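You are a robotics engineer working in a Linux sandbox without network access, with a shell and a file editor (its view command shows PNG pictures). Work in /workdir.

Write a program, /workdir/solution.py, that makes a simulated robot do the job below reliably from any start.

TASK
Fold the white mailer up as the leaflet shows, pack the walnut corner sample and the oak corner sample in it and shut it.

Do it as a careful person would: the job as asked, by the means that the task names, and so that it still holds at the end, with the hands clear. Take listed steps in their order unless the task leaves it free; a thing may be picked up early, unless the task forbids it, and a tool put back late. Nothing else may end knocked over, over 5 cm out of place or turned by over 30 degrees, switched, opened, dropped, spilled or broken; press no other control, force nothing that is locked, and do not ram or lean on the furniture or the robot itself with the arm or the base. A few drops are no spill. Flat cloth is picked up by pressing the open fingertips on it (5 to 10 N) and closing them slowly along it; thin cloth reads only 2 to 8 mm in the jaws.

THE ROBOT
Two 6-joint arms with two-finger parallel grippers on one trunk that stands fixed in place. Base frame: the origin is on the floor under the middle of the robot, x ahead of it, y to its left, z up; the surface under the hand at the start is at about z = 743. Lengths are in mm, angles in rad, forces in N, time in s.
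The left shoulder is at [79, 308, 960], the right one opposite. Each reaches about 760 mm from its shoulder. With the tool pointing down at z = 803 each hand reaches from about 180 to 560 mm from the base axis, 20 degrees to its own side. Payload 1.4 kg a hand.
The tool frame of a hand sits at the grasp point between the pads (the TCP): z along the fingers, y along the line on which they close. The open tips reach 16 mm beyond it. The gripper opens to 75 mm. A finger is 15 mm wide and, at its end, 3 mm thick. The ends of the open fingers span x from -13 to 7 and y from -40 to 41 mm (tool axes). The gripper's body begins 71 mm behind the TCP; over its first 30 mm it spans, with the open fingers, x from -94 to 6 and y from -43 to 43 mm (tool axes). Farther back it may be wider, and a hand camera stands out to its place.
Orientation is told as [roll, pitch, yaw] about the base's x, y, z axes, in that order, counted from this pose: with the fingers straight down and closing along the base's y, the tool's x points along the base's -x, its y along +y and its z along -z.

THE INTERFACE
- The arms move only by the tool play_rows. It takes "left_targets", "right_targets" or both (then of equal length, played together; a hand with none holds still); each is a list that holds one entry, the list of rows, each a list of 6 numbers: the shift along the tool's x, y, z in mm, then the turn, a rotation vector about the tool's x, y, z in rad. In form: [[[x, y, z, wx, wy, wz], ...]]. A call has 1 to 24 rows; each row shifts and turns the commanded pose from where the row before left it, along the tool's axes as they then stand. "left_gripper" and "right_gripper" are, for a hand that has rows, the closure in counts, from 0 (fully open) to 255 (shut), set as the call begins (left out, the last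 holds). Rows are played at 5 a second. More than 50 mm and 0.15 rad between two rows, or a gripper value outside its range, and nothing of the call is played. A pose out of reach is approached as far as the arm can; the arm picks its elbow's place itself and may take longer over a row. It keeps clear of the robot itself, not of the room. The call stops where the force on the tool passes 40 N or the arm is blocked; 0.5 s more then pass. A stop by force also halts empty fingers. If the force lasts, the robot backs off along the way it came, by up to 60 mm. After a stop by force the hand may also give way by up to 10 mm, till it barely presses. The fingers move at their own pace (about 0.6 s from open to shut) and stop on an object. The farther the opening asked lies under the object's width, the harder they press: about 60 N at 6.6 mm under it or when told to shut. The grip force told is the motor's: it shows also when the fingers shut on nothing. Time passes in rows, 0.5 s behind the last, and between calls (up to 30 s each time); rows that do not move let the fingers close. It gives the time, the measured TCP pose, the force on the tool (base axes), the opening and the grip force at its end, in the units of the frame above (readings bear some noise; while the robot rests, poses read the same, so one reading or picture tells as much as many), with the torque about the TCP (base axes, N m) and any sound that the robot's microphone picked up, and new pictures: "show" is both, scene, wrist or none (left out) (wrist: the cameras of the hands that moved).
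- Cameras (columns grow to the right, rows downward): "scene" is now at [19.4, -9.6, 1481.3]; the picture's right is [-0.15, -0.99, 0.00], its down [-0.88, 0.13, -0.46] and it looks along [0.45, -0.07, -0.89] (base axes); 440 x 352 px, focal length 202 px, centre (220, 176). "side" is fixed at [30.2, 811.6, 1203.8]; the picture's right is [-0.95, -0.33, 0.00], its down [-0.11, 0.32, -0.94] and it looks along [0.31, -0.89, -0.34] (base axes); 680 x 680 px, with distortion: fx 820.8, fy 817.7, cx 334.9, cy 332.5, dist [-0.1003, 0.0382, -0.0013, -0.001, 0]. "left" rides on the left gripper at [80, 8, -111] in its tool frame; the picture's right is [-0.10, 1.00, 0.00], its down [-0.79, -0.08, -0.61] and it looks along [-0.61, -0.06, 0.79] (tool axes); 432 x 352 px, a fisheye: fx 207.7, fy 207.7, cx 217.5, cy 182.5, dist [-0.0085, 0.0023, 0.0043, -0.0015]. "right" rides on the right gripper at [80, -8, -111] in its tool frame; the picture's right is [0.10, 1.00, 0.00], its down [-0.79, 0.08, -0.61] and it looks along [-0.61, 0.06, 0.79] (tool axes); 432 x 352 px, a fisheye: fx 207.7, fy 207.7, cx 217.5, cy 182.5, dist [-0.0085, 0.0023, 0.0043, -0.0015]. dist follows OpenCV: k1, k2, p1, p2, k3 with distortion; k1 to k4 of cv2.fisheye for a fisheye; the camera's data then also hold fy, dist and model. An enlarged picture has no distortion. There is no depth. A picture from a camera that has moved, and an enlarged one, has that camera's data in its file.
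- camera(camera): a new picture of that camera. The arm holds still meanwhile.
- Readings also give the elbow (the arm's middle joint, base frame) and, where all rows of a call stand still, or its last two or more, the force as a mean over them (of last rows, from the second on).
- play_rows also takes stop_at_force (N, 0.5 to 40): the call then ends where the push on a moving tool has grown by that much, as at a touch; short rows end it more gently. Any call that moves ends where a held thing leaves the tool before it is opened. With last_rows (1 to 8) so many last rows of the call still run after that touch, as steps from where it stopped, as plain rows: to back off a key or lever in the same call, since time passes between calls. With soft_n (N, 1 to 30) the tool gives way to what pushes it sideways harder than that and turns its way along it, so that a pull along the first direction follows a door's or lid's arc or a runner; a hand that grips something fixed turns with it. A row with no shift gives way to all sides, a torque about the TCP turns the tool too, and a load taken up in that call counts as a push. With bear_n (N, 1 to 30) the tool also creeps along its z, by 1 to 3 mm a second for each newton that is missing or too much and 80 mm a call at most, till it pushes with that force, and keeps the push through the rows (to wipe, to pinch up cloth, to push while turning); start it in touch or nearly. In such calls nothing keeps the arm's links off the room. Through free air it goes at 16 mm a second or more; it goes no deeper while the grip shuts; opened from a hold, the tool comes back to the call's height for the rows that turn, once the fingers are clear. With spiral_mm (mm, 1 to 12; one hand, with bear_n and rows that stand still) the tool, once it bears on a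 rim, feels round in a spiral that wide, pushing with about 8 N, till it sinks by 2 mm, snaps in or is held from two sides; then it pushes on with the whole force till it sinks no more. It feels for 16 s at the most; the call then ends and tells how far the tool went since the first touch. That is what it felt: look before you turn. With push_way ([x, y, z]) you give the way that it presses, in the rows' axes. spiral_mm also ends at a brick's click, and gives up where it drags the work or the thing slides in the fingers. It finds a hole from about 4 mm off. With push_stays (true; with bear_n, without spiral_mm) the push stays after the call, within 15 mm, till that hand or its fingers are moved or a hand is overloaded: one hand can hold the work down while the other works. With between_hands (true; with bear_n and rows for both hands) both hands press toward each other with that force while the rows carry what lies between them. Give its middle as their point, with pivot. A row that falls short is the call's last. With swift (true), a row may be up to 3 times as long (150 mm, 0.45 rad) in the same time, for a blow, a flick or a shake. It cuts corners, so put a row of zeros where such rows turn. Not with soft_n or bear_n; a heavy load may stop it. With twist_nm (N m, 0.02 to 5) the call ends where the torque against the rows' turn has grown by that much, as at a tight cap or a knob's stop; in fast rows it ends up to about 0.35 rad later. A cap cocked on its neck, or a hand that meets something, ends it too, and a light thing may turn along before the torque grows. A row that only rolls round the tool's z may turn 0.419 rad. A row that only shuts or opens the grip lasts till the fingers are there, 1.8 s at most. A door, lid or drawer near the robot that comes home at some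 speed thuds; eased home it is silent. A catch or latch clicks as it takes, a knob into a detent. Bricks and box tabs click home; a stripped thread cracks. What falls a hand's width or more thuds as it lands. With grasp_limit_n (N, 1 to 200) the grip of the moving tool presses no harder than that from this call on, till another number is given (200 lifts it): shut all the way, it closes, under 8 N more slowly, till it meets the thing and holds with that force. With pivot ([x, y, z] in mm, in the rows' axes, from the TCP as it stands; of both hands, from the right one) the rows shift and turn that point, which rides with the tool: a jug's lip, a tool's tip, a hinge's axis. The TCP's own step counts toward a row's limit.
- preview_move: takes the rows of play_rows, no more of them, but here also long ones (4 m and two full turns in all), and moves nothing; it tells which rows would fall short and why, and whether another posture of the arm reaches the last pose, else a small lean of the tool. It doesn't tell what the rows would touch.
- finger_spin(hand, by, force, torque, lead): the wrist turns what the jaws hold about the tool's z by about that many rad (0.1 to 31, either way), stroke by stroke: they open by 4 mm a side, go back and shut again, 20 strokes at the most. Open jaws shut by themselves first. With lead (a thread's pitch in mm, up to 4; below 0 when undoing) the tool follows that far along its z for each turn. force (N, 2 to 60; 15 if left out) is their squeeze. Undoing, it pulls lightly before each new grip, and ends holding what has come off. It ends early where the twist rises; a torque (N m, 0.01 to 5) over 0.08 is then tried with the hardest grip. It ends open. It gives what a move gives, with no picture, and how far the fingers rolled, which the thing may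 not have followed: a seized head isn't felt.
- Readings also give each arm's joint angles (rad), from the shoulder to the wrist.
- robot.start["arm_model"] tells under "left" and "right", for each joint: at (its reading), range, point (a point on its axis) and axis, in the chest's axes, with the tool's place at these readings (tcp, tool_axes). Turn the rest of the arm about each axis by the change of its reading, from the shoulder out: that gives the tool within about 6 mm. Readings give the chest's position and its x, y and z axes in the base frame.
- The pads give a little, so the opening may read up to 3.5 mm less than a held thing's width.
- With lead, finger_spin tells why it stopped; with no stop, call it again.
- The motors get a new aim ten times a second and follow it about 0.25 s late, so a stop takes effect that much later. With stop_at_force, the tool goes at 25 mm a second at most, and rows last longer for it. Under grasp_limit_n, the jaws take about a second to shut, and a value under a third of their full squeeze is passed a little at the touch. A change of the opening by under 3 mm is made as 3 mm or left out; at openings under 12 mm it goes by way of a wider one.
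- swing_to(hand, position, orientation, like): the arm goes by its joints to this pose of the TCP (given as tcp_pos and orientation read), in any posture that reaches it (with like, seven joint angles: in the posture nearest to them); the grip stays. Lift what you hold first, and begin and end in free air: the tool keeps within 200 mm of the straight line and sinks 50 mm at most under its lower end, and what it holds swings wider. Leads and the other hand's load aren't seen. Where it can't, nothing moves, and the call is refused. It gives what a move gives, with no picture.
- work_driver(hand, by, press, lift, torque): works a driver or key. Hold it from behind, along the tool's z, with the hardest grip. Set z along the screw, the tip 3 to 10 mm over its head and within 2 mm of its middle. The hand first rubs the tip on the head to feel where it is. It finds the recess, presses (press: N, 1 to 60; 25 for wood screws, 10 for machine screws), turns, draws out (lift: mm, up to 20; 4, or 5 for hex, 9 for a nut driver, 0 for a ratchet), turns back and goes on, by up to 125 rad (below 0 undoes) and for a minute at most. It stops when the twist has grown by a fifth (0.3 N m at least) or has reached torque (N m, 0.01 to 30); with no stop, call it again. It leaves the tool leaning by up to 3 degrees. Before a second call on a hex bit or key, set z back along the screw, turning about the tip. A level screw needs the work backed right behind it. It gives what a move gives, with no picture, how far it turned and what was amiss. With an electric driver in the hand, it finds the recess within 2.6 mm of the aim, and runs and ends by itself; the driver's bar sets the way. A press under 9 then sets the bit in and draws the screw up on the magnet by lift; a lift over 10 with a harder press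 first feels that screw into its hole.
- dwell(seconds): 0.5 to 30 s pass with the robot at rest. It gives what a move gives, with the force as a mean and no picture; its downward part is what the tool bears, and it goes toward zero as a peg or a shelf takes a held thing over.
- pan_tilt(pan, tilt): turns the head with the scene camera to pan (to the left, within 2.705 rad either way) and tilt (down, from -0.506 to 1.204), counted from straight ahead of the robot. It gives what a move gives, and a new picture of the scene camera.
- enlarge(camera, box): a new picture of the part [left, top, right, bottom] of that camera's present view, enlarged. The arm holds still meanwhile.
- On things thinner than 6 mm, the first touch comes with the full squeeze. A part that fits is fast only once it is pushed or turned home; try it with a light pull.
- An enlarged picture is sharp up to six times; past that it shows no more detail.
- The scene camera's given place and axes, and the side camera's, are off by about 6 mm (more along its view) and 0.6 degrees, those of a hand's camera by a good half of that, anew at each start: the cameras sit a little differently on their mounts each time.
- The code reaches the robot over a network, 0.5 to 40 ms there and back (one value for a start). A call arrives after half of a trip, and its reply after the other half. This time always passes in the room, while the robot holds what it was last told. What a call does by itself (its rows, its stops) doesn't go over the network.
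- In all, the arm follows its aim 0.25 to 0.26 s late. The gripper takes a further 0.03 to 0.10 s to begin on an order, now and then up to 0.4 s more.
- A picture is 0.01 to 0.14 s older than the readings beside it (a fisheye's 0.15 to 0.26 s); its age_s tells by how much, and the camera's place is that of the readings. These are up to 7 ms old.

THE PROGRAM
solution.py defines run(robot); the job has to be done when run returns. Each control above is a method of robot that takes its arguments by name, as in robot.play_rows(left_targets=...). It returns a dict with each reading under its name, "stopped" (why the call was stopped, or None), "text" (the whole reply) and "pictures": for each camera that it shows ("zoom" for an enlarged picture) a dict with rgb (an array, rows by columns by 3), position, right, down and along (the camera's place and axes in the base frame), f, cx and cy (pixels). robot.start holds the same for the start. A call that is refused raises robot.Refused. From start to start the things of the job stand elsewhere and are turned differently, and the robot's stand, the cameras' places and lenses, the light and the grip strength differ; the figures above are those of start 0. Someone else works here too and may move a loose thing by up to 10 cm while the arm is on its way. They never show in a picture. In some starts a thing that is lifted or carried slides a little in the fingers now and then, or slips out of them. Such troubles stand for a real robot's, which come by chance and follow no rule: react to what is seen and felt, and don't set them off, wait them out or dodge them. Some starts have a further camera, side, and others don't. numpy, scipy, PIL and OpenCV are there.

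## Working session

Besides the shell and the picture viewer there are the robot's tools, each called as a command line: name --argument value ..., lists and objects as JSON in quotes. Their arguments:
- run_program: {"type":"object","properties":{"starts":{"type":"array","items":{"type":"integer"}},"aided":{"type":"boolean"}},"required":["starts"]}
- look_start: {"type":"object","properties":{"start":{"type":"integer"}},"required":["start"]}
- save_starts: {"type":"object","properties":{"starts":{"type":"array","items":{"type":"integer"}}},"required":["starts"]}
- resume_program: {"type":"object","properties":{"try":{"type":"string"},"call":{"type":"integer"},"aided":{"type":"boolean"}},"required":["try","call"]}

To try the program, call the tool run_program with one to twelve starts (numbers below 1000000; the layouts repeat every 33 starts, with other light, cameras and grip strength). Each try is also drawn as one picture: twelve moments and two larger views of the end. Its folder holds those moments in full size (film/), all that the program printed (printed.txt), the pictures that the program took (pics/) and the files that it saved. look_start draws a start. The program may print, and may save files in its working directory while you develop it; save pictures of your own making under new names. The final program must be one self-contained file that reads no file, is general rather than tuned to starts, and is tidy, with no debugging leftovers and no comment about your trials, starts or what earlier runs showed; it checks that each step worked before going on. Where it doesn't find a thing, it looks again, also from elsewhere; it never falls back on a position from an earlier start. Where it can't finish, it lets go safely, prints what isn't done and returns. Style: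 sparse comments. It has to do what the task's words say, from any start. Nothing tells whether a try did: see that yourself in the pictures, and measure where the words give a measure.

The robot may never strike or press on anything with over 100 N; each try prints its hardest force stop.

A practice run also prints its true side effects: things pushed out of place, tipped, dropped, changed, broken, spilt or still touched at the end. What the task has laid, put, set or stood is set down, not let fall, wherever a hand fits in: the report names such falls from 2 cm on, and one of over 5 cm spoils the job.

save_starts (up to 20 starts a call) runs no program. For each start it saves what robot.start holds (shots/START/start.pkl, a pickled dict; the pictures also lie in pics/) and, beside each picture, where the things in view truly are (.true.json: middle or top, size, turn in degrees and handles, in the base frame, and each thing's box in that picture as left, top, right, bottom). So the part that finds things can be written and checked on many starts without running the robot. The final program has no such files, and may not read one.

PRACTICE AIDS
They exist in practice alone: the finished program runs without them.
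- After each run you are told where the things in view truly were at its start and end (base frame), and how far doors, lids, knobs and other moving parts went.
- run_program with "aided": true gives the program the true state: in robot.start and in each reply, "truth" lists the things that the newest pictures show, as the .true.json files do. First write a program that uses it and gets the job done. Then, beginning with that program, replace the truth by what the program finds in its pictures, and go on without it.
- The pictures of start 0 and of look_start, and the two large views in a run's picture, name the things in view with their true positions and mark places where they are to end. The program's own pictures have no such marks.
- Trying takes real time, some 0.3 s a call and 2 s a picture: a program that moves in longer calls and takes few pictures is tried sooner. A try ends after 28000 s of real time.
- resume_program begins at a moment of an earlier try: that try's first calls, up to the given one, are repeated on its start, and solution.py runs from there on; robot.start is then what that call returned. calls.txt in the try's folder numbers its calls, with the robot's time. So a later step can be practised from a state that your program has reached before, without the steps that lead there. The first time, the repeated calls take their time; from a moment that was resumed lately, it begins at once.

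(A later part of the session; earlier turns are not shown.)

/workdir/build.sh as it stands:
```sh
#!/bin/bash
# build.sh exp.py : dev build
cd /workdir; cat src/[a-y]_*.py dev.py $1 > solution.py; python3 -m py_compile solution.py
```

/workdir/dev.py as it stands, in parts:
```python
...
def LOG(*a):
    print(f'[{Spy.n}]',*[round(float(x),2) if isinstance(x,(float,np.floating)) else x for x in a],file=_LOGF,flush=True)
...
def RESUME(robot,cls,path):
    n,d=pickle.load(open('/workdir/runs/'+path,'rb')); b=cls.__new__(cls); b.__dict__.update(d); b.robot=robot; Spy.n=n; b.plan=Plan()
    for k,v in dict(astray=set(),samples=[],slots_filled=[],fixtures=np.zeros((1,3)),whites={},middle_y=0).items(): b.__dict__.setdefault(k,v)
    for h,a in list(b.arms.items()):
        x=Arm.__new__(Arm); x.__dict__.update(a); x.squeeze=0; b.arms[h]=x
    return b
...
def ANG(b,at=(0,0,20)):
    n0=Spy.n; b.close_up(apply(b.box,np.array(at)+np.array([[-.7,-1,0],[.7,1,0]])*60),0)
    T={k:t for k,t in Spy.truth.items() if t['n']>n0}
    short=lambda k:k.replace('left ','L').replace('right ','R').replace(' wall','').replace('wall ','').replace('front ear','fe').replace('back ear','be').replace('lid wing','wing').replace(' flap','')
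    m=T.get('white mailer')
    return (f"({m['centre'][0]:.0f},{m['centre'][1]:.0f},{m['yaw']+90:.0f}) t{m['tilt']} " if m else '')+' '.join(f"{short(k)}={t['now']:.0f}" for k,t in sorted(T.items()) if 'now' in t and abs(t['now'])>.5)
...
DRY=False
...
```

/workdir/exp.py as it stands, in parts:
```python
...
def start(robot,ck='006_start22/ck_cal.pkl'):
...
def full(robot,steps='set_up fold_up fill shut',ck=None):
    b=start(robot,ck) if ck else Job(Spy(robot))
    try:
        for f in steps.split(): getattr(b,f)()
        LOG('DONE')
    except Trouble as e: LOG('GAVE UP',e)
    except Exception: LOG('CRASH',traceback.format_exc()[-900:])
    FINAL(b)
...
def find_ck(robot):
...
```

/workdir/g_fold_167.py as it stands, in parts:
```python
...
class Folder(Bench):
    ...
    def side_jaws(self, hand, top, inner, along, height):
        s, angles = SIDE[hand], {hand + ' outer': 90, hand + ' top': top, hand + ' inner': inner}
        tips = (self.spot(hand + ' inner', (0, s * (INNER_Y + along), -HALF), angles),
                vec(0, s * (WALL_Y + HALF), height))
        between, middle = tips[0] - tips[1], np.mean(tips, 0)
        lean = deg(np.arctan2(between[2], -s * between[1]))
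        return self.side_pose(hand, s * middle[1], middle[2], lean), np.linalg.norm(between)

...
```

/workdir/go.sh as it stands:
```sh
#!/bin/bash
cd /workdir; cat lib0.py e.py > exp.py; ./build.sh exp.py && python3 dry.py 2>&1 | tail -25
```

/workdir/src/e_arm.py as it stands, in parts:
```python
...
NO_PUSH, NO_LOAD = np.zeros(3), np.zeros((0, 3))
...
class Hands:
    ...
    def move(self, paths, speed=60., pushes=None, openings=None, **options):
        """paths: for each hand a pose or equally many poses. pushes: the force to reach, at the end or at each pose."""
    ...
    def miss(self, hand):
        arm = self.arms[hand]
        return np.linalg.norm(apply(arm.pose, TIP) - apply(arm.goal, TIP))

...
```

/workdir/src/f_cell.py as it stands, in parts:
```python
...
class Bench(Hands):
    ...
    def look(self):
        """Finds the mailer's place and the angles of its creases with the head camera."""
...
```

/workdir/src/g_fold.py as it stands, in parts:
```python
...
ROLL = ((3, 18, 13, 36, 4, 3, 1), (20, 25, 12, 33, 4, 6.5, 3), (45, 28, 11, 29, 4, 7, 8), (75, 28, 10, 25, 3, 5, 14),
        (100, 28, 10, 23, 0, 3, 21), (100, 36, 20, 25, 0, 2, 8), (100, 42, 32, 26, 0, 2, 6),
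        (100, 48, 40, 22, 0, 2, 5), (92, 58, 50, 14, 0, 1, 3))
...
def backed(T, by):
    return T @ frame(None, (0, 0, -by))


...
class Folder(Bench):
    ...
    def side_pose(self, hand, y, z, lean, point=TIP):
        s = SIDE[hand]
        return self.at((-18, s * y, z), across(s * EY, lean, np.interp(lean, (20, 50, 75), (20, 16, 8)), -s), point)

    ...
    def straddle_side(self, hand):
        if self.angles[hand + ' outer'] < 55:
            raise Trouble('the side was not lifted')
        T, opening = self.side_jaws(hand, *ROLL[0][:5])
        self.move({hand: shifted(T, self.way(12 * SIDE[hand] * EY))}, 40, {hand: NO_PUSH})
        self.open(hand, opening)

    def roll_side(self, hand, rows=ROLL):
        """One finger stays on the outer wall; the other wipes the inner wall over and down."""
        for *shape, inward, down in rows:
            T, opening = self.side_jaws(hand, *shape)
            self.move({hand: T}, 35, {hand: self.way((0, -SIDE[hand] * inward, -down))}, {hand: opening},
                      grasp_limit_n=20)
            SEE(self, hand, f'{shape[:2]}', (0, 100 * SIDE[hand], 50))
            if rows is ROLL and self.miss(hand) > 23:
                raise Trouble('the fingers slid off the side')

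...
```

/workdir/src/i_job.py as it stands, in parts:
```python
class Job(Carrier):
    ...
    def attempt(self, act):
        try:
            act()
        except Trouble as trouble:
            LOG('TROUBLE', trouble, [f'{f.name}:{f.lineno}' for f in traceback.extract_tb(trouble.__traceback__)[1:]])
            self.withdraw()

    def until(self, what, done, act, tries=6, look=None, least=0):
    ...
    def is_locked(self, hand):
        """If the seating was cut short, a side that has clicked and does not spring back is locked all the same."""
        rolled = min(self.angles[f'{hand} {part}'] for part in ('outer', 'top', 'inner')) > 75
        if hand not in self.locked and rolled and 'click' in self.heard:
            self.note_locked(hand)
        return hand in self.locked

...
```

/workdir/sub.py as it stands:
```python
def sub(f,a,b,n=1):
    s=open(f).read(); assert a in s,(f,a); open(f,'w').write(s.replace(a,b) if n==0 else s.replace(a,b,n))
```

resume_program --try "162_start396" --call 427 --aided true

```text
start 396: the program ran to its end; ended at 742 s after 11 calls; force stops 0; side effects: sample mailer left side is still touched; sample mailer left roll is still touched; sample mailer left inner is still touched; sample mailer right front ear is still touched; sample mailer right back ear is still touched; picture: runs/184_start396/film.png
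truly, at the start (base frame, mm): white mailer middle [316.0, -66.0, 741.0], turned -81.0 degrees; walnut corner sample middle [552.0, 163.0, 749.0], turned -167.0 degrees; white mailer inside top [320.0, -66.0, 742.0], turned -81.0 degrees; oak corner sample middle [503.0, -417.0, 749.0], turned 8.0 degrees; white mailer right wall top middle [343.0, -239.0, 741.0], turned to -0.0 degrees (shut 90.0, open 0.0); white mailer right outer wall middle [338.0, -205.0, 741.0], turned to 0.0 degrees (shut 90.0, open 0.0); white mailer right inner wall middle [348.0, -273.0, 741.0], turned to -0.0 degrees (shut 90.0, open 0.0); white mailer right back ear middle [433.0, -185.0, 741.0], turned to 0.0 degrees (shut 90.0, open 0.0); packing work board middle [445.0, -148.0, 735.0], turned -81.0 degrees; white mailer right front ear middle [241.0, -214.0, 741.0], turned to -0.0 degrees (shut 90.0, open 0.0); white mailer right lid wing middle [529.0, -156.0, 741.0], turned to 0.0 degrees (shut 90.0, open 0.0); white mailer back wall middle [413.0, -51.0, 741.0], turned to 0.0 degrees (shut 90.0, open 0.0); shirt mount middle [265.0, 592.0, 738.0], turned -84.0 degrees; white mailer front wall middle [220.0, -81.0, 741.0], turned to 0.0 degrees (shut 90.0, open 0.0); white mailer lid middle [509.0, -37.0, 741.0], turned to -0.0 degrees (shut 90.0, open 0.0); white mailer left inner wall middle [285.0, 140.0, 741.0], turned to -0.0 degrees (shut 90.0, open 0.0)
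truly, at the end (base frame, mm): white mailer middle [371.0, -7.0, 741.0], turned -90.0 degrees; walnut corner sample middle [347.0, -471.0, 749.0], turned 149.0 degrees; white mailer inside top [375.0, -7.0, 742.0], turned -90.0 degrees; oak corner sample middle [503.0, -417.0, 749.0], turned 8.0 degrees; white mailer left wall top middle [370.0, 98.0, 803.0], turned to 98.1 degrees (shut 90.0, open 0.0); white mailer left outer wall middle [370.0, 101.0, 772.0], turned to 89.3 degrees (shut 90.0, open 0.0); white mailer left front ear middle [332.0, 97.0, 772.0], turned to 89.5 degrees (shut 90.0, open 0.0); white mailer left inner wall middle [370.0, 67.0, 788.0], turned to 20.5 degrees (shut 90.0, open 0.0); white mailer right back ear middle [414.0, -94.0, 770.0], turned to 126.4 degrees (shut 90.0, open 0.0); white mailer right front ear middle [332.0, -101.0, 772.0], turned to 113.0 degrees (shut 90.0, open 0.0); white mailer back wall middle [437.0, -7.0, 772.0], turned to 91.1 degrees (shut 90.0, open 0.0); white mailer front wall middle [303.0, -8.0, 772.0], turned to 87.6 degrees (shut 90.0, open 0.0); white mailer lid middle [436.0, -7.0, 869.0], turned to -0.6 degrees (shut 90.0, open 0.0); white mailer right lid wing middle [437.0, -128.0, 870.0], turned to 0.0 degrees (shut 90.0, open 0.0); white mailer right outer wall middle [372.0, -147.0, 741.0], turned to 0.7 degrees (shut 90.0, open 0.0); white mailer left lid wing middle [435.0, 114.0, 870.0], turned to -1.6 degrees (shut 90.0, open 0.0)
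truly, parts that move: white mailer right wall top turns from 90 (shut) to 0 (open) degrees: -0 at the start, -0 to -0 on the way, -0 at the end; white mailer right outer wall turns from 90 (shut) to 0 (open) degrees: 0 at the start, 0 to 0.8 on the way, 0.7 at the end; white mailer right inner wall turns from 90 (shut) to 0 (open) degrees: -0 at the start, -0 to -0 on the way, -0 at the end; white mailer right back ear turns from 90 (shut) to 0 (open) degrees: 0 at the start, 0 to 126.4 on the way, 126.4 at the end; white mailer right front ear turns from 90 (shut) to 0 (open) degrees: -0 at the start, -0 to 113 on the way, 113 at the end; white mailer right lid wing turns from 90 (shut) to 0 (open) degrees: 0 at the start, 0 to 0 on the way, 0 at the end; white mailer back wall turns from 90 (shut) to 0 (open) degrees: 0 at the start, 0 to 91.1 on the way, 91.1 at the end; white mailer front wall turns from 90 (shut) to 0 (open) degrees: 0 at the start, 0 to 87.6 on the way, 87.6 at the end
```

resume_program --try "162_start396" --call 427 --aided true

```text
start 396: the program ran to its end; ended at 742 s after 11 calls; force stops 0; side effects: sample mailer left roll is still touched; sample mailer left inner is still touched; sample mailer right front ear is still touched; sample mailer right back ear is still touched; picture: runs/185_start396/film.png
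truly, at the start (base frame, mm): white mailer middle [316.0, -66.0, 741.0], turned -81.0 degrees; walnut corner sample middle [552.0, 163.0, 749.0], turned -167.0 degrees; white mailer inside top [320.0, -66.0, 742.0], turned -81.0 degrees; oak corner sample middle [503.0, -417.0, 749.0], turned 8.0 degrees; white mailer right wall top middle [343.0, -239.0, 741.0], turned to -0.0 degrees (shut 90.0, open 0.0); white mailer right outer wall middle [338.0, -205.0, 741.0], turned to 0.0 degrees (shut 90.0, open 0.0); white mailer right inner wall middle [348.0, -273.0, 741.0], turned to -0.0 degrees (shut 90.0, open 0.0); white mailer right back ear middle [433.0, -185.0, 741.0], turned to 0.0 degrees (shut 90.0, open 0.0); packing work board middle [445.0, -148.0, 735.0], turned -81.0 degrees; white mailer right front ear middle [241.0, -214.0, 741.0], turned to -0.0 degrees (shut 90.0, open 0.0); white mailer right lid wing middle [529.0, -156.0, 741.0], turned to 0.0 degrees (shut 90.0, open 0.0); white mailer back wall middle [413.0, -51.0, 741.0], turned to 0.0 degrees (shut 90.0, open 0.0); shirt mount middle [265.0, 592.0, 738.0], turned -84.0 degrees; white mailer front wall middle [220.0, -81.0, 741.0], turned to 0.0 degrees (shut 90.0, open 0.0); white mailer lid middle [509.0, -37.0, 741.0], turned to -0.0 degrees (shut 90.0, open 0.0); white mailer left inner wall middle [285.0, 140.0, 741.0], turned to -0.0 degrees (shut 90.0, open 0.0)
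truly, at the end (base frame, mm): white mailer middle [371.0, -7.0, 741.0], turned -90.0 degrees; walnut corner sample middle [347.0, -471.0, 749.0], turned 149.0 degrees; white mailer inside top [375.0, -7.0, 742.0], turned -90.0 degrees; oak corner sample middle [503.0, -417.0, 749.0], turned 8.0 degrees; white mailer left front ear middle [333.0, 98.0, 772.0], turned to 89.4 degrees (shut 90.0, open 0.0); white mailer left wall top middle [370.0, 99.0, 803.0], turned to 97.3 degrees (shut 90.0, open 0.0); white mailer left outer wall middle [370.0, 102.0, 772.0], turned to 88.1 degrees (shut 90.0, open 0.0); white mailer left inner wall middle [371.0, 69.0, 788.0], turned to 23.4 degrees (shut 90.0, open 0.0); white mailer right back ear middle [413.0, -94.0, 770.0], turned to 126.0 degrees (shut 90.0, open 0.0); white mailer right front ear middle [332.0, -101.0, 772.0], turned to 112.6 degrees (shut 90.0, open 0.0); white mailer back wall middle [437.0, -7.0, 772.0], turned to 91.0 degrees (shut 90.0, open 0.0); white mailer front wall middle [303.0, -8.0, 772.0], turned to 87.5 degrees (shut 90.0, open 0.0); white mailer lid middle [436.0, -7.0, 869.0], turned to -0.6 degrees (shut 90.0, open 0.0); white mailer right lid wing middle [437.0, -128.0, 870.0], turned to 0.0 degrees (shut 90.0, open 0.0); white mailer right outer wall middle [372.0, -147.0, 741.0], turned to 0.6 degrees (shut 90.0, open 0.0); white mailer left lid wing middle [436.0, 114.0, 870.0], turned to -1.6 degrees (shut 90.0, open 0.0)
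truly, parts that move: white mailer right wall top turns from 90 (shut) to 0 (open) degrees: -0 at the start, -0 to -0 on the way, -0 at the end; white mailer right outer wall turns from 90 (shut) to 0 (open) degrees: 0 at the start, 0 to 0.8 on the way, 0.6 at the end; white mailer right inner wall turns from 90 (shut) to 0 (open) degrees: -0 at the start, -0 to -0 on the way, -0 at the end; white mailer right back ear turns from 90 (shut) to 0 (open) degrees: 0 at the start, 0 to 126 on the way, 126 at the end; white mailer right front ear turns from 90 (shut) to 0 (open) degrees: -0 at the start, -0 to 112.6 on the way, 112.6 at the end; white mailer right lid wing turns from 90 (shut) to 0 (open) degrees: 0 at the start, 0 to 0 on the way, 0 at the end; white mailer back wall turns from 90 (shut) to 0 (open) degrees: 0 at the start, 0 to 91 on the way, 91 at the end; white mailer front wall turns from 90 (shut) to 0 (open) degrees: 0 at the start, 0 to 87.5 on the way, 87.5 at the end
```

resume_program --try "160_start350" --call 415 --aided true

```text
start 350: the program ran to its end; ended at 719 s after 11 calls; force stops 0; side effects: sample mailer is still touched; sample mailer right side is still touched; sample mailer right roll is still touched; sample mailer right inner is still touched; picture: runs/186_start350/film.png
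truly, at the start (base frame, mm): white mailer middle [378.0, -17.0, 754.0], turned -86.0 degrees; walnut corner sample middle [611.0, 223.0, 762.0], turned 110.0 degrees; white mailer inside top [382.0, -17.0, 755.0], turned -86.0 degrees; oak corner sample middle [515.0, -260.0, 762.0], turned -2.0 degrees; shirt mount middle [365.0, 701.0, 751.0], turned -87.0 degrees; white mailer left inner wall middle [364.0, 192.0, 754.0], turned to -0.0 degrees (shut 90.0, open 0.0); white mailer right inner wall middle [391.0, -226.0, 754.0], turned to -0.0 degrees (shut 90.0, open 0.0); white mailer right wall top middle [389.0, -191.0, 754.0], turned to -0.0 degrees (shut 90.0, open 0.0); white mailer left wall top middle [366.0, 158.0, 754.0], turned to -0.0 degrees (shut 90.0, open 0.0); white mailer right front ear middle [290.0, -158.0, 754.0], turned to -0.0 degrees (shut 90.0, open 0.0); white mailer right outer wall middle [387.0, -157.0, 754.0], turned to 0.0 degrees (shut 90.0, open 0.0); white mailer left front ear middle [272.0, 111.0, 754.0], turned to -0.0 degrees (shut 90.0, open 0.0); white mailer left outer wall middle [368.0, 123.0, 754.0], turned to 0.0 degrees (shut 90.0, open 0.0)
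truly, at the end (base frame, mm): white mailer middle [379.0, -25.0, 754.0], turned -88.0 degrees; walnut corner sample middle [613.0, 367.0, 762.0], turned 90.0 degrees; oak corner sample middle [467.0, -469.0, 762.0], turned 0.0 degrees; white mailer right front ear middle [347.0, -132.0, 784.0], turned to 89.8 degrees (shut 90.0, open 0.0); white mailer right outer wall middle [383.0, -133.0, 785.0], turned to 90.3 degrees (shut 90.0, open 0.0); white mailer right wall top middle [383.0, -130.0, 816.0], turned to 99.0 degrees (shut 90.0, open 0.0); white mailer left inner wall middle [375.0, 76.0, 785.0], turned to 86.8 degrees (shut 90.0, open 0.0); white mailer right inner wall middle [382.0, -99.0, 800.0], turned to 20.6 degrees (shut 90.0, open 0.0); white mailer left outer wall middle [375.0, 83.0, 785.0], turned to 89.6 degrees (shut 90.0, open 0.0); white mailer left wall top middle [375.0, 80.0, 817.0], turned to 92.6 degrees (shut 90.0, open 0.0); white mailer right back ear middle [420.0, -129.0, 784.0], turned to 89.8 degrees (shut 90.0, open 0.0); white mailer front wall middle [313.0, -28.0, 785.0], turned to 90.4 degrees (shut 90.0, open 0.0); white mailer back wall middle [446.0, -22.0, 785.0], turned to 89.2 degrees (shut 90.0, open 0.0); white mailer right lid wing middle [454.0, -143.0, 883.0], turned to 0.0 degrees (shut 90.0, open 0.0); white mailer lid middle [449.0, -22.0, 882.0], turned to -1.5 degrees (shut 90.0, open 0.0); white mailer left lid wing middle [445.0, 98.0, 883.0], turned to -1.7 degrees (shut 90.0, open 0.0)
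truly, parts that move: white mailer left inner wall turns from 90 (shut) to 0 (open) degrees: -0 at the start, -0 to 86.8 on the way, 86.8 at the end; white mailer right inner wall turns from 90 (shut) to 0 (open) degrees: -0 at the start, -0 to 28.3 on the way, 20.6 at the end; white mailer right wall top turns from 90 (shut) to 0 (open) degrees: -0 at the start, -0 to 99 on the way, 99 at the end; white mailer left wall top turns from 90 (shut) to 0 (open) degrees: -0 at the start, -0 to 92.6 on the way, 92.6 at the end; white mailer right front ear turns from 90 (shut) to 0 (open) degrees: -0 at the start, -0 to 102.4 on the way, 89.8 at the end; white mailer right outer wall turns from 90 (shut) to 0 (open) degrees: 0 at the start, 0 to 90.7 on the way, 90.3 at the end; white mailer left front ear turns from 90 (shut) to 0 (open) degrees: -0 at the start, -0 to -0 on the way, -0 at the end; white mailer left outer wall turns from 90 (shut) to 0 (open) degrees: 0 at the start, 0 to 89.6 on the way, 89.6 at the end
```

resume_program --try "160_start350" --call 415 --aided true

```text
start 350: the program ran to its end; ended at 718 s after 11 calls; force stops 0; side effects: sample mailer is still touched; sample mailer right side is still touched; sample mailer right roll is still touched; sample mailer right inner is still touched; picture: runs/187_start350/film.png
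truly, at the start (base frame, mm): white mailer middle [378.0, -17.0, 754.0], turned -86.0 degrees; walnut corner sample middle [611.0, 223.0, 762.0], turned 110.0 degrees; white mailer inside top [382.0, -17.0, 755.0], turned -86.0 degrees; oak corner sample middle [515.0, -260.0, 762.0], turned -2.0 degrees; shirt mount middle [365.0, 701.0, 751.0], turned -87.0 degrees; white mailer left inner wall middle [364.0, 192.0, 754.0], turned to -0.0 degrees (shut 90.0, open 0.0); white mailer right inner wall middle [391.0, -226.0, 754.0], turned to -0.0 degrees (shut 90.0, open 0.0); white mailer right wall top middle [389.0, -191.0, 754.0], turned to -0.0 degrees (shut 90.0, open 0.0); white mailer left wall top middle [366.0, 158.0, 754.0], turned to -0.0 degrees (shut 90.0, open 0.0); white mailer right front ear middle [290.0, -158.0, 754.0], turned to -0.0 degrees (shut 90.0, open 0.0); white mailer right outer wall middle [387.0, -157.0, 754.0], turned to 0.0 degrees (shut 90.0, open 0.0); white mailer left front ear middle [272.0, 111.0, 754.0], turned to -0.0 degrees (shut 90.0, open 0.0); white mailer left outer wall middle [368.0, 123.0, 754.0], turned to 0.0 degrees (shut 90.0, open 0.0)
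truly, at the end (base frame, mm): white mailer middle [379.0, -25.0, 754.0], turned -88.0 degrees; walnut corner sample middle [613.0, 367.0, 762.0], turned 90.0 degrees; oak corner sample middle [467.0, -469.0, 762.0], turned 0.0 degrees; white mailer right front ear middle [347.0, -132.0, 784.0], turned to 89.6 degrees (shut 90.0, open 0.0); white mailer right wall top middle [383.0, -130.0, 816.0], turned to 98.6 degrees (shut 90.0, open 0.0); white mailer right outer wall middle [383.0, -134.0, 785.0], turned to 89.9 degrees (shut 90.0, open 0.0); white mailer left inner wall middle [375.0, 76.0, 785.0], turned to 86.8 degrees (shut 90.0, open 0.0); white mailer right inner wall middle [382.0, -100.0, 800.0], turned to 21.5 degrees (shut 90.0, open 0.0); white mailer left outer wall middle [375.0, 83.0, 785.0], turned to 89.6 degrees (shut 90.0, open 0.0); white mailer right back ear middle [420.0, -129.0, 784.0], turned to 89.6 degrees (shut 90.0, open 0.0); white mailer left wall top middle [375.0, 80.0, 817.0], turned to 92.6 degrees (shut 90.0, open 0.0); white mailer front wall middle [313.0, -28.0, 785.0], turned to 90.4 degrees (shut 90.0, open 0.0); white mailer back wall middle [446.0, -23.0, 785.0], turned to 89.3 degrees (shut 90.0, open 0.0); white mailer right lid wing middle [454.0, -143.0, 883.0], turned to 0.0 degrees (shut 90.0, open 0.0); white mailer lid middle [449.0, -22.0, 882.0], turned to -1.5 degrees (shut 90.0, open 0.0); white mailer left lid wing middle [444.0, 98.0, 883.0], turned to -1.7 degrees (shut 90.0, open 0.0)
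truly, parts that move: white mailer left inner wall turns from 90 (shut) to 0 (open) degrees: -0 at the start, -0 to 86.8 on the way, 86.8 at the end; white mailer right inner wall turns from 90 (shut) to 0 (open) degrees: -0 at the start, -0 to 33.7 on the way, 21.5 at the end; white mailer right wall top turns from 90 (shut) to 0 (open) degrees: -0 at the start, -0 to 98.6 on the way, 98.6 at the end; white mailer left wall top turns from 90 (shut) to 0 (open) degrees: -0 at the start, -0 to 92.6 on the way, 92.6 at the end; white mailer right front ear turns from 90 (shut) to 0 (open) degrees: -0 at the start, -0 to 90.1 on the way, 89.6 at the end; white mailer right outer wall turns from 90 (shut) to 0 (open) degrees: 0 at the start, 0 to 90.4 on the way, 89.9 at the end; white mailer left front ear turns from 90 (shut) to 0 (open) degrees: -0 at the start, -0 to -0 on the way, -0 at the end; white mailer left outer wall turns from 90 (shut) to 0 (open) degrees: 0 at the start, 0 to 89.6 on the way, 89.6 at the end
```

```bash
cd /workdir && for n in 182 183 184 185 186 187; do cut -c1-160 runs/${n}_start*/log.txt | grep -v TEXT; done
```

```text
[0] L,0,0,0
[0] FROM /workdir/runs/160_start331 388
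[393] [20, 25] [-18.9 107.7  51.5] to [-18.  104.1  52. ] op 46.4 (382,93,5) t0 Linner=20 Louter=90 Ltop=14 Router=1
[395] [45, 28] [-18.9 102.7  45.3] to [-18.  101.5  46.8] op 46.7 (382,92,5) t0 Linner=22 Louter=90 Ltop=63 Router=1
[397] [75, 28] [-19.5 100.3  37.6] to [-18.  100.7  41.6] op 44.5 (382,92,5) t0 Linner=20 Louter=90 Ltop=94 Router=1
[399] [100, 28] [-19.3 101.3  38. ] to [-18.  101.2  40. ] op 39.8 (382,92,5) t0 Linner=21 Louter=90 Ltop=97 Router=1
[0] L,0,8,0
[0] FROM /workdir/runs/160_start331 388
[393] [20, 25] [-24.8 102.6  48.5] to [-18.  104.1  52. ] op 46.4 (379,92,6) t0 Linner=25 Louter=90 Ltop=14 Router=1
[395] [45, 28] [-24.7  99.7  41.9] to [-18.  101.5  46.8] op 46.9 (379,92,6) t0 Linner=27 Louter=90 Ltop=41 Router=1
[397] [75, 28] [-24.   99.8  29.6] to [-18.  100.7  41.6] op 43.6 (379,92,6) t0 Linner=20 Louter=90 Ltop=96 Router=1
[399] [100, 28] [-23.5 100.5  30.2] to [-18.  101.2  40. ] op 39.6 (379,92,6) t0 Linner=20 Louter=90 Ltop=98 Router=1
[0] L,0,0,0
[0] FROM /workdir/runs/162_start396 427
[432] [20, 25] [-19.1 104.7  54.8] to [-18.  104.1  52. ] op 46.2 (371,-7,0) t0 Linner=28 Louter=90 Ltop=14 Router=1
[434] [45, 28] [-18.8 101.4  49. ] to [-18.  101.5  46.8] op 46.8 (371,-7,0) t0 Linner=30 Louter=90 Ltop=42 Router=1
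[436] [75, 28] [-19.2 101.   37.9] to [-18.  100.7  41.6] op 43.4 (371,-7,0) t0 Linner=22 Louter=90 Ltop=95 Router=1
[438] [100, 28] [-22.4 102.6  36.8] to [-18.  101.2  40. ] op 39.2 (371,-7,0) t0 Linner=20 Louter=89 Ltop=98 Router=1
[0] L,0,8,0
[0] FROM /workdir/runs/162_start396 427
[432] [20, 25] [-20.2 104.1  53.1] to [-18.  104.1  52. ] op 46.2 (371,-7,0) t0 Linner=24 Louter=90 Ltop=9 Router=1
[434] [45, 28] [-19.7 101.6  48.8] to [-18.  101.5  46.8] op 46.8 (371,-7,0) t0 Linner=36 Louter=90 Ltop=17 Router=1
[436] [75, 28] [-21.  102.1  31.5] to [-18.  100.7  41.6] op 43.4 (371,-7,0) t0 Linner=30 Louter=89 Ltop=86 Router=1
[438] [100, 28] [-22.8 104.2  29.3] to [-18.  101.2  40. ] op 39.2 (371,-7,0) t0 Linner=23 Louter=88 Ltop=97 Router=1
[0] R,0,0,0
[0] FROM /workdir/runs/160_start350 415
[420] [20, 25] [ -25.2 -109.1   48.8] to [ -18.  -104.1   52. ] op 47.2 (379,-25,2) t0 Louter=90 Ltop=93 Rinner=22 Router=91 Rtop=15
[422] [45, 28] [ -24.5 -100.9   41.1] to [ -18.  -101.5   46.8] op 47.9 (379,-25,2) t0 Louter=90 Ltop=93 Rinner=28 Router=91 Rtop=68
[424] [75, 28] [ -23.  -101.1   35.7] to [ -18.  -100.7   41.6] op 44.4 (379,-25,2) t0 Louter=90 Ltop=93 Rinner=21 Router=90 Rtop=99
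[426] [100, 28] [ -22.3 -101.8   35.6] to [ -18.  -101.2   40. ] op 40.6 (379,-25,2) t0 Louter=90 Ltop=93 Rinner=21 Router=90 Rtop=99
[0] R,0,8,0
[0] FROM /workdir/runs/160_start350 415
[420] [20, 25] [ -23.9 -103.9   47.4] to [ -18.  -104.1   52. ] op 47.2 (379,-25,2) t0 Louter=90 Ltop=93 Rinner=31 Router=90 Rtop=14
[422] [45, 28] [ -23.7 -101.    39.6] to [ -18.  -101.5   46.8] op 47.9 (379,-25,2) t0 Louter=90 Ltop=93 Rinner=34 Router=90 Rtop=42
[424] [75, 28] [ -22.4 -101.4   28.7] to [ -18.  -100.7   41.6] op 44.1 (379,-25,2) t0 Louter=90 Ltop=93 Rinner=24 Router=90 Rtop=94
[426] [100, 28] [ -21.7 -102.3   28.4] to [ -18.  -101.2   40. ] op 39.5 (379,-25,2) t0 Louter=90 Ltop=93 Rinner=22 Router=90 Rtop=99
```

```bash
cd /workdir && cp g_fold_167.py src/g_fold.py && sed -n 16,30p src/f_cell.py && sed -n 30,34p src/g_fold.py && grep -n "def __init__" -A4 src/h_carry.py src/i_job.py
```

```text
    def __init__(self, robot):
        super().__init__(robot)
        self.scene = robot.start['pictures']['scene']
        self.head_error = np.eye(4)
        self.whites = {}
        self.box = self.home = self.taken = None
        self.angles = {name: 0. for name in PANELS if name != 'base'}
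        self.locked = set()
        self.plan = Plan()
        self.off_board = self.off_stand = self.off_fence = None
        self.fixtures = np.zeros((1, 3))
        self.samples, self.slots_filled = [], []
        self.middle_y = 0.

    @property

class Folder(Bench):
    """The single folds. Places and directions are in the axes of the mailer's base."""

    def spot(self, panel, point, angles=None):
```

```bash
cd /workdir && python3 - <<'EOF'
from sub import sub
f='src/g_fold.py'
sub('src/f_cell.py',"""        self.locked = set()
""","""        self.locked = set()
        self.roll_offset = {'left': -3., 'right': 0.}
""")
sub(f,"""        return self.side_pose(hand, s * middle[1], middle[2], lean), np.linalg.norm(between)""",
"""        z = middle[2] + self.roll_offset[hand] * (top < 90)
        return self.side_pose(hand, s * middle[1], z, lean), np.linalg.norm(between)""")
sub(f,"""            if rows is ROLL and self.miss(hand) > 23:
""","""            if rows is ROLL and self.miss(hand) > (16 if shape[0] < 50 else 23):
                # A stroke that is too high folds the wrong crease for good, so it begins low.
                self.roll_offset[hand] = min(self.roll_offset[hand] + 2.5, 4)
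""")
sub('dev.py',"whites={},middle_y=0","whites={},middle_y=0,roll_offset={'left':-3.,'right':0.}")
EOF
cat > e.py <<'EOF'
ONLY=['Linner','Louter','Ltop','Rinner','Router','Rtop']
def run(robot):
    if DRY: return full(robot,'fold_up shut','006_start22/ck_cal.pkl')
    b=start(robot,find_ck(robot)); h=R if b.locked else L
    keep=b.roll_offset[h]; b.roll_offset[h]=-9
    b.attempt(lambda:(b.straddle_side(h),b.roll_side(h))); b.look()
    LOG(b.roll_offset); b.roll_offset[h]+=2
    b.until('lock',lambda:b.is_locked(h),b.lock_left if h==L else b.lock_right,4); LOG(b.roll_offset,ANG(b))
EOF
./go.sh | tail -1
```

```text
dry ok
```

resume_program --try "160_start331" --call 388 --aided true

```text
start 331: the program ran to its end; ended at 834 s after 82 calls; force stops 0; side effects: none; picture: runs/188_start331/film.png
truly, at the start (base frame, mm): white mailer middle [389.0, 83.0, 747.0], turned -73.0 degrees; walnut corner sample middle [482.0, 456.0, 755.0], turned 146.0 degrees; white mailer inside top [393.0, 84.0, 748.0], turned -73.0 degrees; oak corner sample middle [506.0, -196.0, 755.0], turned 76.0 degrees; white mailer right front ear middle [335.0, -74.0, 747.0], turned to -0.0 degrees (shut 90.0, open 0.0); white mailer right outer wall middle [429.0, -52.0, 747.0], turned to 0.0 degrees (shut 90.0, open 0.0); white mailer right wall top middle [439.0, -85.0, 747.0], turned to -0.0 degrees (shut 90.0, open 0.0); white mailer front wall middle [295.0, 55.0, 747.0], turned to 0.0 degrees (shut 90.0, open 0.0); shirt mount middle [212.0, 703.0, 744.0], turned -76.0 degrees; white mailer right inner wall middle [449.0, -118.0, 747.0], turned to -0.0 degrees (shut 90.0, open 0.0); white mailer right back ear middle [520.0, -19.0, 747.0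], turned to 0.0 degrees (shut 90.0, open 0.0); packing work board middle [528.0, 20.0, 741.0], turned -73.0 degrees; white mailer back wall middle [483.0, 111.0, 747.0], turned to 0.0 degrees (shut 90.0, open 0.0); white mailer left front ear middle [258.0, 184.0, 747.0], turned to -0.0 degrees (shut 90.0, open 0.0); white mailer left outer wall middle [349.0, 217.0, 747.0], turned to 0.0 degrees (shut 90.0, open 0.0); white mailer right lid wing middle [611.0, 23.0, 747.0], turned to 0.0 degrees (shut 90.0, open 0.0)
truly, at the end (base frame, mm): white mailer middle [381.0, 67.0, 747.0], turned -79.0 degrees; walnut corner sample middle [483.0, 456.0, 755.0], turned 146.0 degrees; white mailer inside top [385.0, 67.0, 748.0], turned -79.0 degrees; oak corner sample middle [479.0, -320.0, 755.0], turned 60.0 degrees; white mailer left wall top middle [361.0, 170.0, 810.0], turned to 92.8 degrees (shut 90.0, open 0.0); white mailer left front ear middle [325.0, 163.0, 777.0], turned to 89.6 degrees (shut 90.0, open 0.0); white mailer left outer wall middle [360.0, 173.0, 779.0], turned to 89.6 degrees (shut 90.0, open 0.0); white mailer left inner wall middle [362.0, 166.0, 779.0], turned to 86.5 degrees (shut 90.0, open 0.0); white mailer left back ear middle [397.0, 177.0, 778.0], turned to 89.6 degrees (shut 90.0, open 0.0); white mailer lid middle [450.0, 80.0, 875.0], turned to -0.3 degrees (shut 90.0, open 0.0); white mailer left lid wing middle [427.0, 198.0, 876.0], turned to 0.1 degrees (shut 90.0, open 0.0); white mailer right lid wing middle [473.0, -38.0, 876.0], turned to -0.4 degrees (shut 90.0, open 0.0); white mailer right front ear middle [366.0, -51.0, 777.0], turned to 76.0 degrees (shut 90.0, open 0.0); white mailer right back ear middle [440.0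, -36.0, 778.0], turned to 77.3 degrees (shut 90.0, open 0.0); white mailer front wall middle [316.0, 54.0, 778.0], turned to 91.0 degrees (shut 90.0, open 0.0); white mailer back wall middle [447.0, 79.0, 779.0], turned to 88.6 degrees (shut 90.0, open 0.0)
truly, parts that move: white mailer right front ear turns from 90 (shut) to 0 (open) degrees: -0 at the start, -0 to 141.2 on the way, 76 at the end; white mailer right outer wall turns from 90 (shut) to 0 (open) degrees: 0 at the start, 0 to 1.3 on the way, 0.6 at the end; white mailer right wall top turns from 90 (shut) to 0 (open) degrees: -0 at the start, -0 to 1 on the way, 1 at the end; white mailer front wall turns from 90 (shut) to 0 (open) degrees: 0 at the start, 0 to 92 on the way, 91 at the end; white mailer right inner wall turns from 90 (shut) to 0 (open) degrees: -0 at the start, -0 to 15.9 on the way, 15.9 at the end; white mailer right back ear turns from 90 (shut) to 0 (open) degrees: 0 at the start, 0 to 145.8 on the way, 77.3 at the end; white mailer back wall turns from 90 (shut) to 0 (open) degrees: 0 at the start, 0 to 90.7 on the way, 88.6 at the end; white mailer left front ear turns from 90 (shut) to 0 (open) degrees: -0 at the start, -0 to 90.3 on the way, 89.6 at the end
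```

resume_program --try "160_start350" --call 415 --aided true

```text
start 350: the program ran to its end; ended at 848 s after 89 calls; force stops 0; side effects: none; picture: runs/189_start350/film.png
truly, at the start (base frame, mm): white mailer middle [378.0, -17.0, 754.0], turned -86.0 degrees; walnut corner sample middle [611.0, 223.0, 762.0], turned 110.0 degrees; white mailer inside top [382.0, -17.0, 755.0], turned -86.0 degrees; oak corner sample middle [515.0, -260.0, 762.0], turned -2.0 degrees; shirt mount middle [365.0, 701.0, 751.0], turned -87.0 degrees; white mailer left inner wall middle [364.0, 192.0, 754.0], turned to -0.0 degrees (shut 90.0, open 0.0); white mailer right inner wall middle [391.0, -226.0, 754.0], turned to -0.0 degrees (shut 90.0, open 0.0); white mailer right wall top middle [389.0, -191.0, 754.0], turned to -0.0 degrees (shut 90.0, open 0.0); white mailer left wall top middle [366.0, 158.0, 754.0], turned to -0.0 degrees (shut 90.0, open 0.0); white mailer right front ear middle [290.0, -158.0, 754.0], turned to -0.0 degrees (shut 90.0, open 0.0); white mailer right outer wall middle [387.0, -157.0, 754.0], turned to 0.0 degrees (shut 90.0, open 0.0); white mailer left front ear middle [272.0, 111.0, 754.0], turned to -0.0 degrees (shut 90.0, open 0.0); white mailer left outer wall middle [368.0, 123.0, 754.0], turned to 0.0 degrees (shut 90.0, open 0.0)
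truly, at the end (base frame, mm): white mailer middle [392.0, -12.0, 754.0], turned -83.0 degrees; walnut corner sample middle [613.0, 367.0, 762.0], turned 90.0 degrees; white mailer inside top [396.0, -11.0, 755.0], turned -83.0 degrees; oak corner sample middle [467.0, -469.0, 762.0], turned 0.0 degrees; white mailer right wall top middle [404.0, -116.0, 817.0], turned to 92.7 degrees (shut 90.0, open 0.0); white mailer right front ear middle [367.0, -121.0, 784.0], turned to 89.6 degrees (shut 90.0, open 0.0); white mailer right outer wall middle [404.0, -120.0, 785.0], turned to 89.6 degrees (shut 90.0, open 0.0); white mailer right inner wall middle [403.0, -113.0, 785.0], turned to 86.6 degrees (shut 90.0, open 0.0); white mailer right back ear middle [440.0, -112.0, 784.0], turned to 89.6 degrees (shut 90.0, open 0.0); white mailer right lid wing middle [473.0, -124.0, 883.0], turned to 0.0 degrees (shut 90.0, open 0.0); white mailer front wall middle [325.0, -20.0, 785.0], turned to 89.2 degrees (shut 90.0, open 0.0); white mailer left lid wing middle [446.0, 116.0, 883.0], turned to -1.7 degrees (shut 90.0, open 0.0); white mailer left wall top middle [379.0, 93.0, 817.0], turned to 92.5 degrees (shut 90.0, open 0.0); white mailer lid middle [459.0, -4.0, 882.0], turned to -0.3 degrees (shut 90.0, open 0.0); white mailer back wall middle [458.0, -4.0, 785.0], turned to 89.5 degrees (shut 90.0, open 0.0); packing work board middle [499.0, -109.0, 748.0], turned -86.0 degrees
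truly, parts that move: white mailer left inner wall turns from 90 (shut) to 0 (open) degrees: -0 at the start, -0 to 86.9 on the way, 86.9 at the end; white mailer right inner wall turns from 90 (shut) to 0 (open) degrees: -0 at the start, -0 to 112.1 on the way, 86.6 at the end; white mailer right wall top turns from 90 (shut) to 0 (open) degrees: -0 at the start, -0.2 to 99.8 on the way, 92.7 at the end; white mailer left wall top turns from 90 (shut) to 0 (open) degrees: -0 at the start, -0 to 92.6 on the way, 92.5 at the end; white mailer right front ear turns from 90 (shut) to 0 (open) degrees: -0 at the start, -0 to 111.2 on the way, 89.6 at the end; white mailer right outer wall turns from 90 (shut) to 0 (open) degrees: 0 at the start, 0 to 91 on the way, 89.6 at the end; white mailer left front ear turns from 90 (shut) to 0 (open) degrees: -0 at the start, -0 to -0 on the way, -0 at the end; white mailer left outer wall turns from 90 (shut) to 0 (open) degrees: 0 at the start, 0 to 89.6 on the way, 89.6 at the end
```

```bash
cd /workdir && for n in 188 189; do cut -c1-190 runs/${n}_start*/log.txt; done
```

```text
[0] FROM /workdir/runs/160_start331 388
[392] TEXT the right forearm leant on something, up to 6 N
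[393] TEXT the right forearm leant on something, up to 7 N
[393] TROUBLE the fingers slid off the side ['<lambda>:2679', 'roll_side:1589']
[394] TEXT the right forearm leant on something, up to 5 N
[398] TEXT the right forearm leant on something, up to 9 N
[404] look (-6,-20,7) q93 front=74 back=73 Lfe=72 Louter=49 Linner=10 Rfe=76 Rbe=77 Rinner=15
[404] {'left': -6.5, 'right': 0.0}
[404] STAGE lock
[412] RELAXED left [-5.  8.  0.] ['lock_left', 'lift_side', 'reach', 'travel']
[416] look (0,-0,0) q93
[422] look (-0,0,-0) q95 Lfe=73 Lbe=74 Louter=49
[434] look (1,-0,0) q94 front=81 back=76 Louter=40 Rfe=93 Rbe=90
[440] look (0,-1,-0) q94 Lfe=82 Lbe=83 Rfe=116 Rinner=15 !Lfe=90 !Rbe=121 !Lbe=90
[449] STOPPED stopped in row 4 (left hand): the held thing left the tool; the comman [0.5, -1.2, 1.5] [0.0, 0.4, 0.5]
[456] TEXT heard: click, click
[469] look (0,-6,0) q91 Rfe=77 !Rbe=78
[470] {'left': -4.5, 'right': 0.0} (381,67,11) t0 back=89 front=91 Lbe=90 Lfe=90 Linner=86 Louter=90 Ltop=93 Rbe=77 Rfe=76
[0] FROM /workdir/runs/160_start350 415
[420] TROUBLE the fingers slid off the side ['<lambda>:2679', 'roll_side:1589']
[431] look (-7,49,-6) q89 Rbe=87 Router=49
[432] look (0,0,-0) q94 Rbe=87 Router=49
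[433] look (-0,-0,0) q90 Rbe=88 Router=49
[433] {'left': -3.0, 'right': -6.5}
[433] STAGE lock
[433] BACK [-4.1 41.5] -7.77
[450] look (8,-6,1) q90
[466] look (0,0,0) q92
[469] look (0,-0,0) q89 Rbe=82 !Rbe=90
[477] STOPPED stopped in row 6 (right hand): the held thing left the tool; the comma [-1.8, 1.0, 7.0] [-0.7, -1.1, 1.3]
[491] TEXT heard: click, click
[503] look (7,10,2) q87
[504] {'left': -3.0, 'right': -4.5} (392,-12,7) t0 back=90 front=89 Lwing=-2 Ltop=92 Rbe=90 Rfe=90 Rinner=87 Router=90 Rtop=93
```

```bash
cd /workdir && python3 - <<'EOF'
from sub import sub
f='src/g_fold.py'
sub(f,"""                self.roll_offset[hand] = min(self.roll_offset[hand] + 2.5, 4)
""","""                self.roll_offset[hand] = min(self.roll_offset[hand] + 2.5, 4)
                self.move({hand: backed(T, 35)}, 40, {hand: NO_PUSH})
""")
EOF
./go.sh | tail -1
```

```text
dry ok
```

resume_program --try "160_start331" --call 388 --aided true

```text
start 331: the program ran to its end; ended at 844 s after 86 calls; force stops 0; side effects: none; picture: runs/190_start331/film.png
truly, at the start (base frame, mm): white mailer middle [389.0, 83.0, 747.0], turned -73.0 degrees; walnut corner sample middle [482.0, 456.0, 755.0], turned 146.0 degrees; white mailer inside top [393.0, 84.0, 748.0], turned -73.0 degrees; oak corner sample middle [506.0, -196.0, 755.0], turned 76.0 degrees; white mailer right front ear middle [335.0, -74.0, 747.0], turned to -0.0 degrees (shut 90.0, open 0.0); white mailer right outer wall middle [429.0, -52.0, 747.0], turned to 0.0 degrees (shut 90.0, open 0.0); white mailer right wall top middle [439.0, -85.0, 747.0], turned to -0.0 degrees (shut 90.0, open 0.0); white mailer front wall middle [295.0, 55.0, 747.0], turned to 0.0 degrees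 (shut 90.0, open 0.0); shirt mount middle [212.0, 703.0, 744.0], turned -76.0 degrees; white mailer right inner wall middle [449.0, -118.0, 747.0], turned to -0.0 degrees (shut 90.0, open 0.0); white mailer right back ear middle [520.0, -19.0, 747.0], turned to 0.0 degrees (shut 90.0, open 0.0); packing work board middle [528.0, 20.0, 741.0], turned -73.0 degrees; white mailer back wall middle [483.0, 111.0, 747.0], turned to 0.0 degrees (shut 90.0, open 0.0); white mailer left front ear middle [258.0, 184.0, 747.0], turned to -0.0 degrees (shut 90.0, open 0.0); white mailer left outer wall middle [349.0, 217.0, 747.0], turned to 0.0 degrees (shut 90.0, open 0.0); white mailer right lid wing middle [611.0, 23.0, 747.0], turned to 0.0 degrees (shut 90.0, open 0.0)
truly, at the end (base frame, mm): white mailer middle [383.0, 69.0, 747.0], turned -86.0 degrees; walnut corner sample middle [483.0, 456.0, 755.0], turned 146.0 degrees; white mailer inside top [387.0, 69.0, 748.0], turned -86.0 degrees; oak corner sample middle [479.0, -320.0, 755.0], turned 60.0 degrees; white mailer left wall top middle [375.0, 174.0, 810.0], turned to 92.4 degrees (shut 90.0, open 0.0); white mailer left front ear middle [340.0, 171.0, 777.0], turned to 89.6 degrees (shut 90.0, open 0.0); white mailer left outer wall middle [375.0, 177.0, 779.0], turned to 89.6 degrees (shut 90.0, open 0.0); white mailer left inner wall middle [376.0, 170.0, 779.0], turned to 87.0 degrees (shut 90.0, open 0.0); white mailer lid middle [453.0, 74.0, 875.0], turned to -0.5 degrees (shut 90.0, open 0.0); white mailer left back ear middle [413.0, 176.0, 778.0], turned to 89.6 degrees (shut 90.0, open 0.0); white mailer right lid wing middle [461.0, -47.0, 876.0], turned to 1.3 degrees (shut 90.0, open 0.0);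 white mailer left lid wing middle [445.0, 194.0, 876.0], turned to 0.0 degrees (shut 90.0, open 0.0); white mailer right front ear middle [354.0, -47.0, 777.0], turned to 74.1 degrees (shut 90.0, open 0.0); white mailer right back ear middle [429.0, -39.0, 778.0], turned to 78.3 degrees (shut 90.0, open 0.0); white mailer front wall middle [317.0, 64.0, 778.0], turned to 91.2 degrees (shut 90.0, open 0.0); white mailer back wall middle [450.0, 73.0, 779.0], turned to 88.4 degrees (shut 90.0, open 0.0)
truly, parts that move: white mailer right front ear turns from 90 (shut) to 0 (open) degrees: -0 at the start, -0 to 135.4 on the way, 74.1 at the end; white mailer right outer wall turns from 90 (shut) to 0 (open) degrees: 0 at the start, 0 to 1.3 on the way, 0.6 at the end; white mailer right wall top turns from 90 (shut) to 0 (open) degrees: -0 at the start, -0 to 1.2 on the way, 1.1 at the end; white mailer front wall turns from 90 (shut) to 0 (open) degrees: 0 at the start, 0 to 92 on the way, 91.2 at the end; white mailer right inner wall turns from 90 (shut) to 0 (open) degrees: -0 at the start, -0 to 15.9 on the way, 15.9 at the end; white mailer right back ear turns from 90 (shut) to 0 (open) degrees: 0 at the start, 0 to 147.3 on the way, 78.3 at the end; white mailer back wall turns from 90 (shut) to 0 (open) degrees: 0 at the start, 0 to 88.5 on the way, 88.4 at the end; white mailer left front ear turns from 90 (shut) to 0 (open) degrees: -0 at the start, -0 to 90.1 on the way, 89.6 at the end
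```

resume_program --try "160_start350" --call 415 --aided true

```text
start 350: the program ran to its end; ended at 822 s after 71 calls; force stops 0; side effects: none; picture: runs/191_start350/film.png
truly, at the start (base frame, mm): white mailer middle [378.0, -17.0, 754.0], turned -86.0 degrees; walnut corner sample middle [611.0, 223.0, 762.0], turned 110.0 degrees; white mailer inside top [382.0, -17.0, 755.0], turned -86.0 degrees; oak corner sample middle [515.0, -260.0, 762.0], turned -2.0 degrees; shirt mount middle [365.0, 701.0, 751.0], turned -87.0 degrees; white mailer left inner wall middle [364.0, 192.0, 754.0], turned to -0.0 degrees (shut 90.0, open 0.0); white mailer right inner wall middle [391.0, -226.0, 754.0], turned to -0.0 degrees (shut 90.0, open 0.0); white mailer right wall top middle [389.0, -191.0, 754.0], turned to -0.0 degrees (shut 90.0, open 0.0); white mailer left wall top middle [366.0, 158.0, 754.0], turned to -0.0 degrees (shut 90.0, open 0.0); white mailer right front ear middle [290.0, -158.0, 754.0], turned to -0.0 degrees (shut 90.0, open 0.0); white mailer right outer wall middle [387.0, -157.0, 754.0], turned to 0.0 degrees (shut 90.0, open 0.0); white mailer left front ear middle [272.0, 111.0, 754.0], turned to -0.0 degrees (shut 90.0, open 0.0); white mailer left outer wall middle [368.0, 123.0, 754.0], turned to 0.0 degrees (shut 90.0, open 0.0)
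truly, at the end (base frame, mm): white mailer middle [384.0, 2.0, 754.0], turned -91.0 degrees; walnut corner sample middle [613.0, 367.0, 762.0], turned 90.0 degrees; white mailer inside top [388.0, 2.0, 755.0], turned -91.0 degrees; oak corner sample middle [467.0, -469.0, 762.0], turned 0.0 degrees; white mailer right wall top middle [382.0, -103.0, 817.0], turned to 92.6 degrees (shut 90.0, open 0.0); white mailer right front ear middle [345.0, -103.0, 784.0], turned to 89.6 degrees (shut 90.0, open 0.0); white mailer right outer wall middle [382.0, -107.0, 785.0], turned to 89.6 degrees (shut 90.0, open 0.0); white mailer right inner wall middle [382.0, -100.0, 785.0], turned to 86.8 degrees (shut 90.0, open 0.0); white mailer right back ear middle [419.0, -104.0, 784.0], turned to 89.6 degrees (shut 90.0, open 0.0); white mailer right lid wing middle [450.0, -120.0, 883.0], turned to 0.0 degrees (shut 90.0, open 0.0); white mailer front wall middle [317.0, 3.0, 785.0], turned to 89.2 degrees (shut 90.0, open 0.0); white mailer lid middle [452.0, 0.0, 882.0], turned to -0.1 degrees (shut 90.0, open 0.0); white mailer left wall top middle [386.0, 107.0, 817.0], turned to 92.5 degrees (shut 90.0, open 0.0); white mailer left lid wing middle [456.0, 121.0, 883.0], turned to -1.7 degrees (shut 90.0, open 0.0); white mailer back wall middle [451.0, 0.0, 785.0], turned to 89.4 degrees (shut 90.0, open 0.0); white mailer left outer wall middle [387.0, 110.0, 785.0], turned to 89.6 degrees (shut 90.0, open 0.0)
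truly, parts that move: white mailer left inner wall turns from 90 (shut) to 0 (open) degrees: -0 at the start, -0 to 86.8 on the way, 86.8 at the end; white mailer right inner wall turns from 90 (shut) to 0 (open) degrees: -0 at the start, -0 to 112.6 on the way, 86.8 at the end; white mailer right wall top turns from 90 (shut) to 0 (open) degrees: -0 at the start, -0.1 to 99.5 on the way, 92.6 at the end; white mailer left wall top turns from 90 (shut) to 0 (open) degrees: -0 at the start, -0 to 92.6 on the way, 92.5 at the end; white mailer right front ear turns from 90 (shut) to 0 (open) degrees: -0 at the start, -0 to 110.9 on the way, 89.6 at the end; white mailer right outer wall turns from 90 (shut) to 0 (open) degrees: 0 at the start, 0 to 91 on the way, 89.6 at the end; white mailer left front ear turns from 90 (shut) to 0 (open) degrees: -0 at the start, -0 to -0 on the way, -0 at the end; white mailer left outer wall turns from 90 (shut) to 0 (open) degrees: 0 at the start, 0 to 89.6 on the way, 89.6 at the end
```

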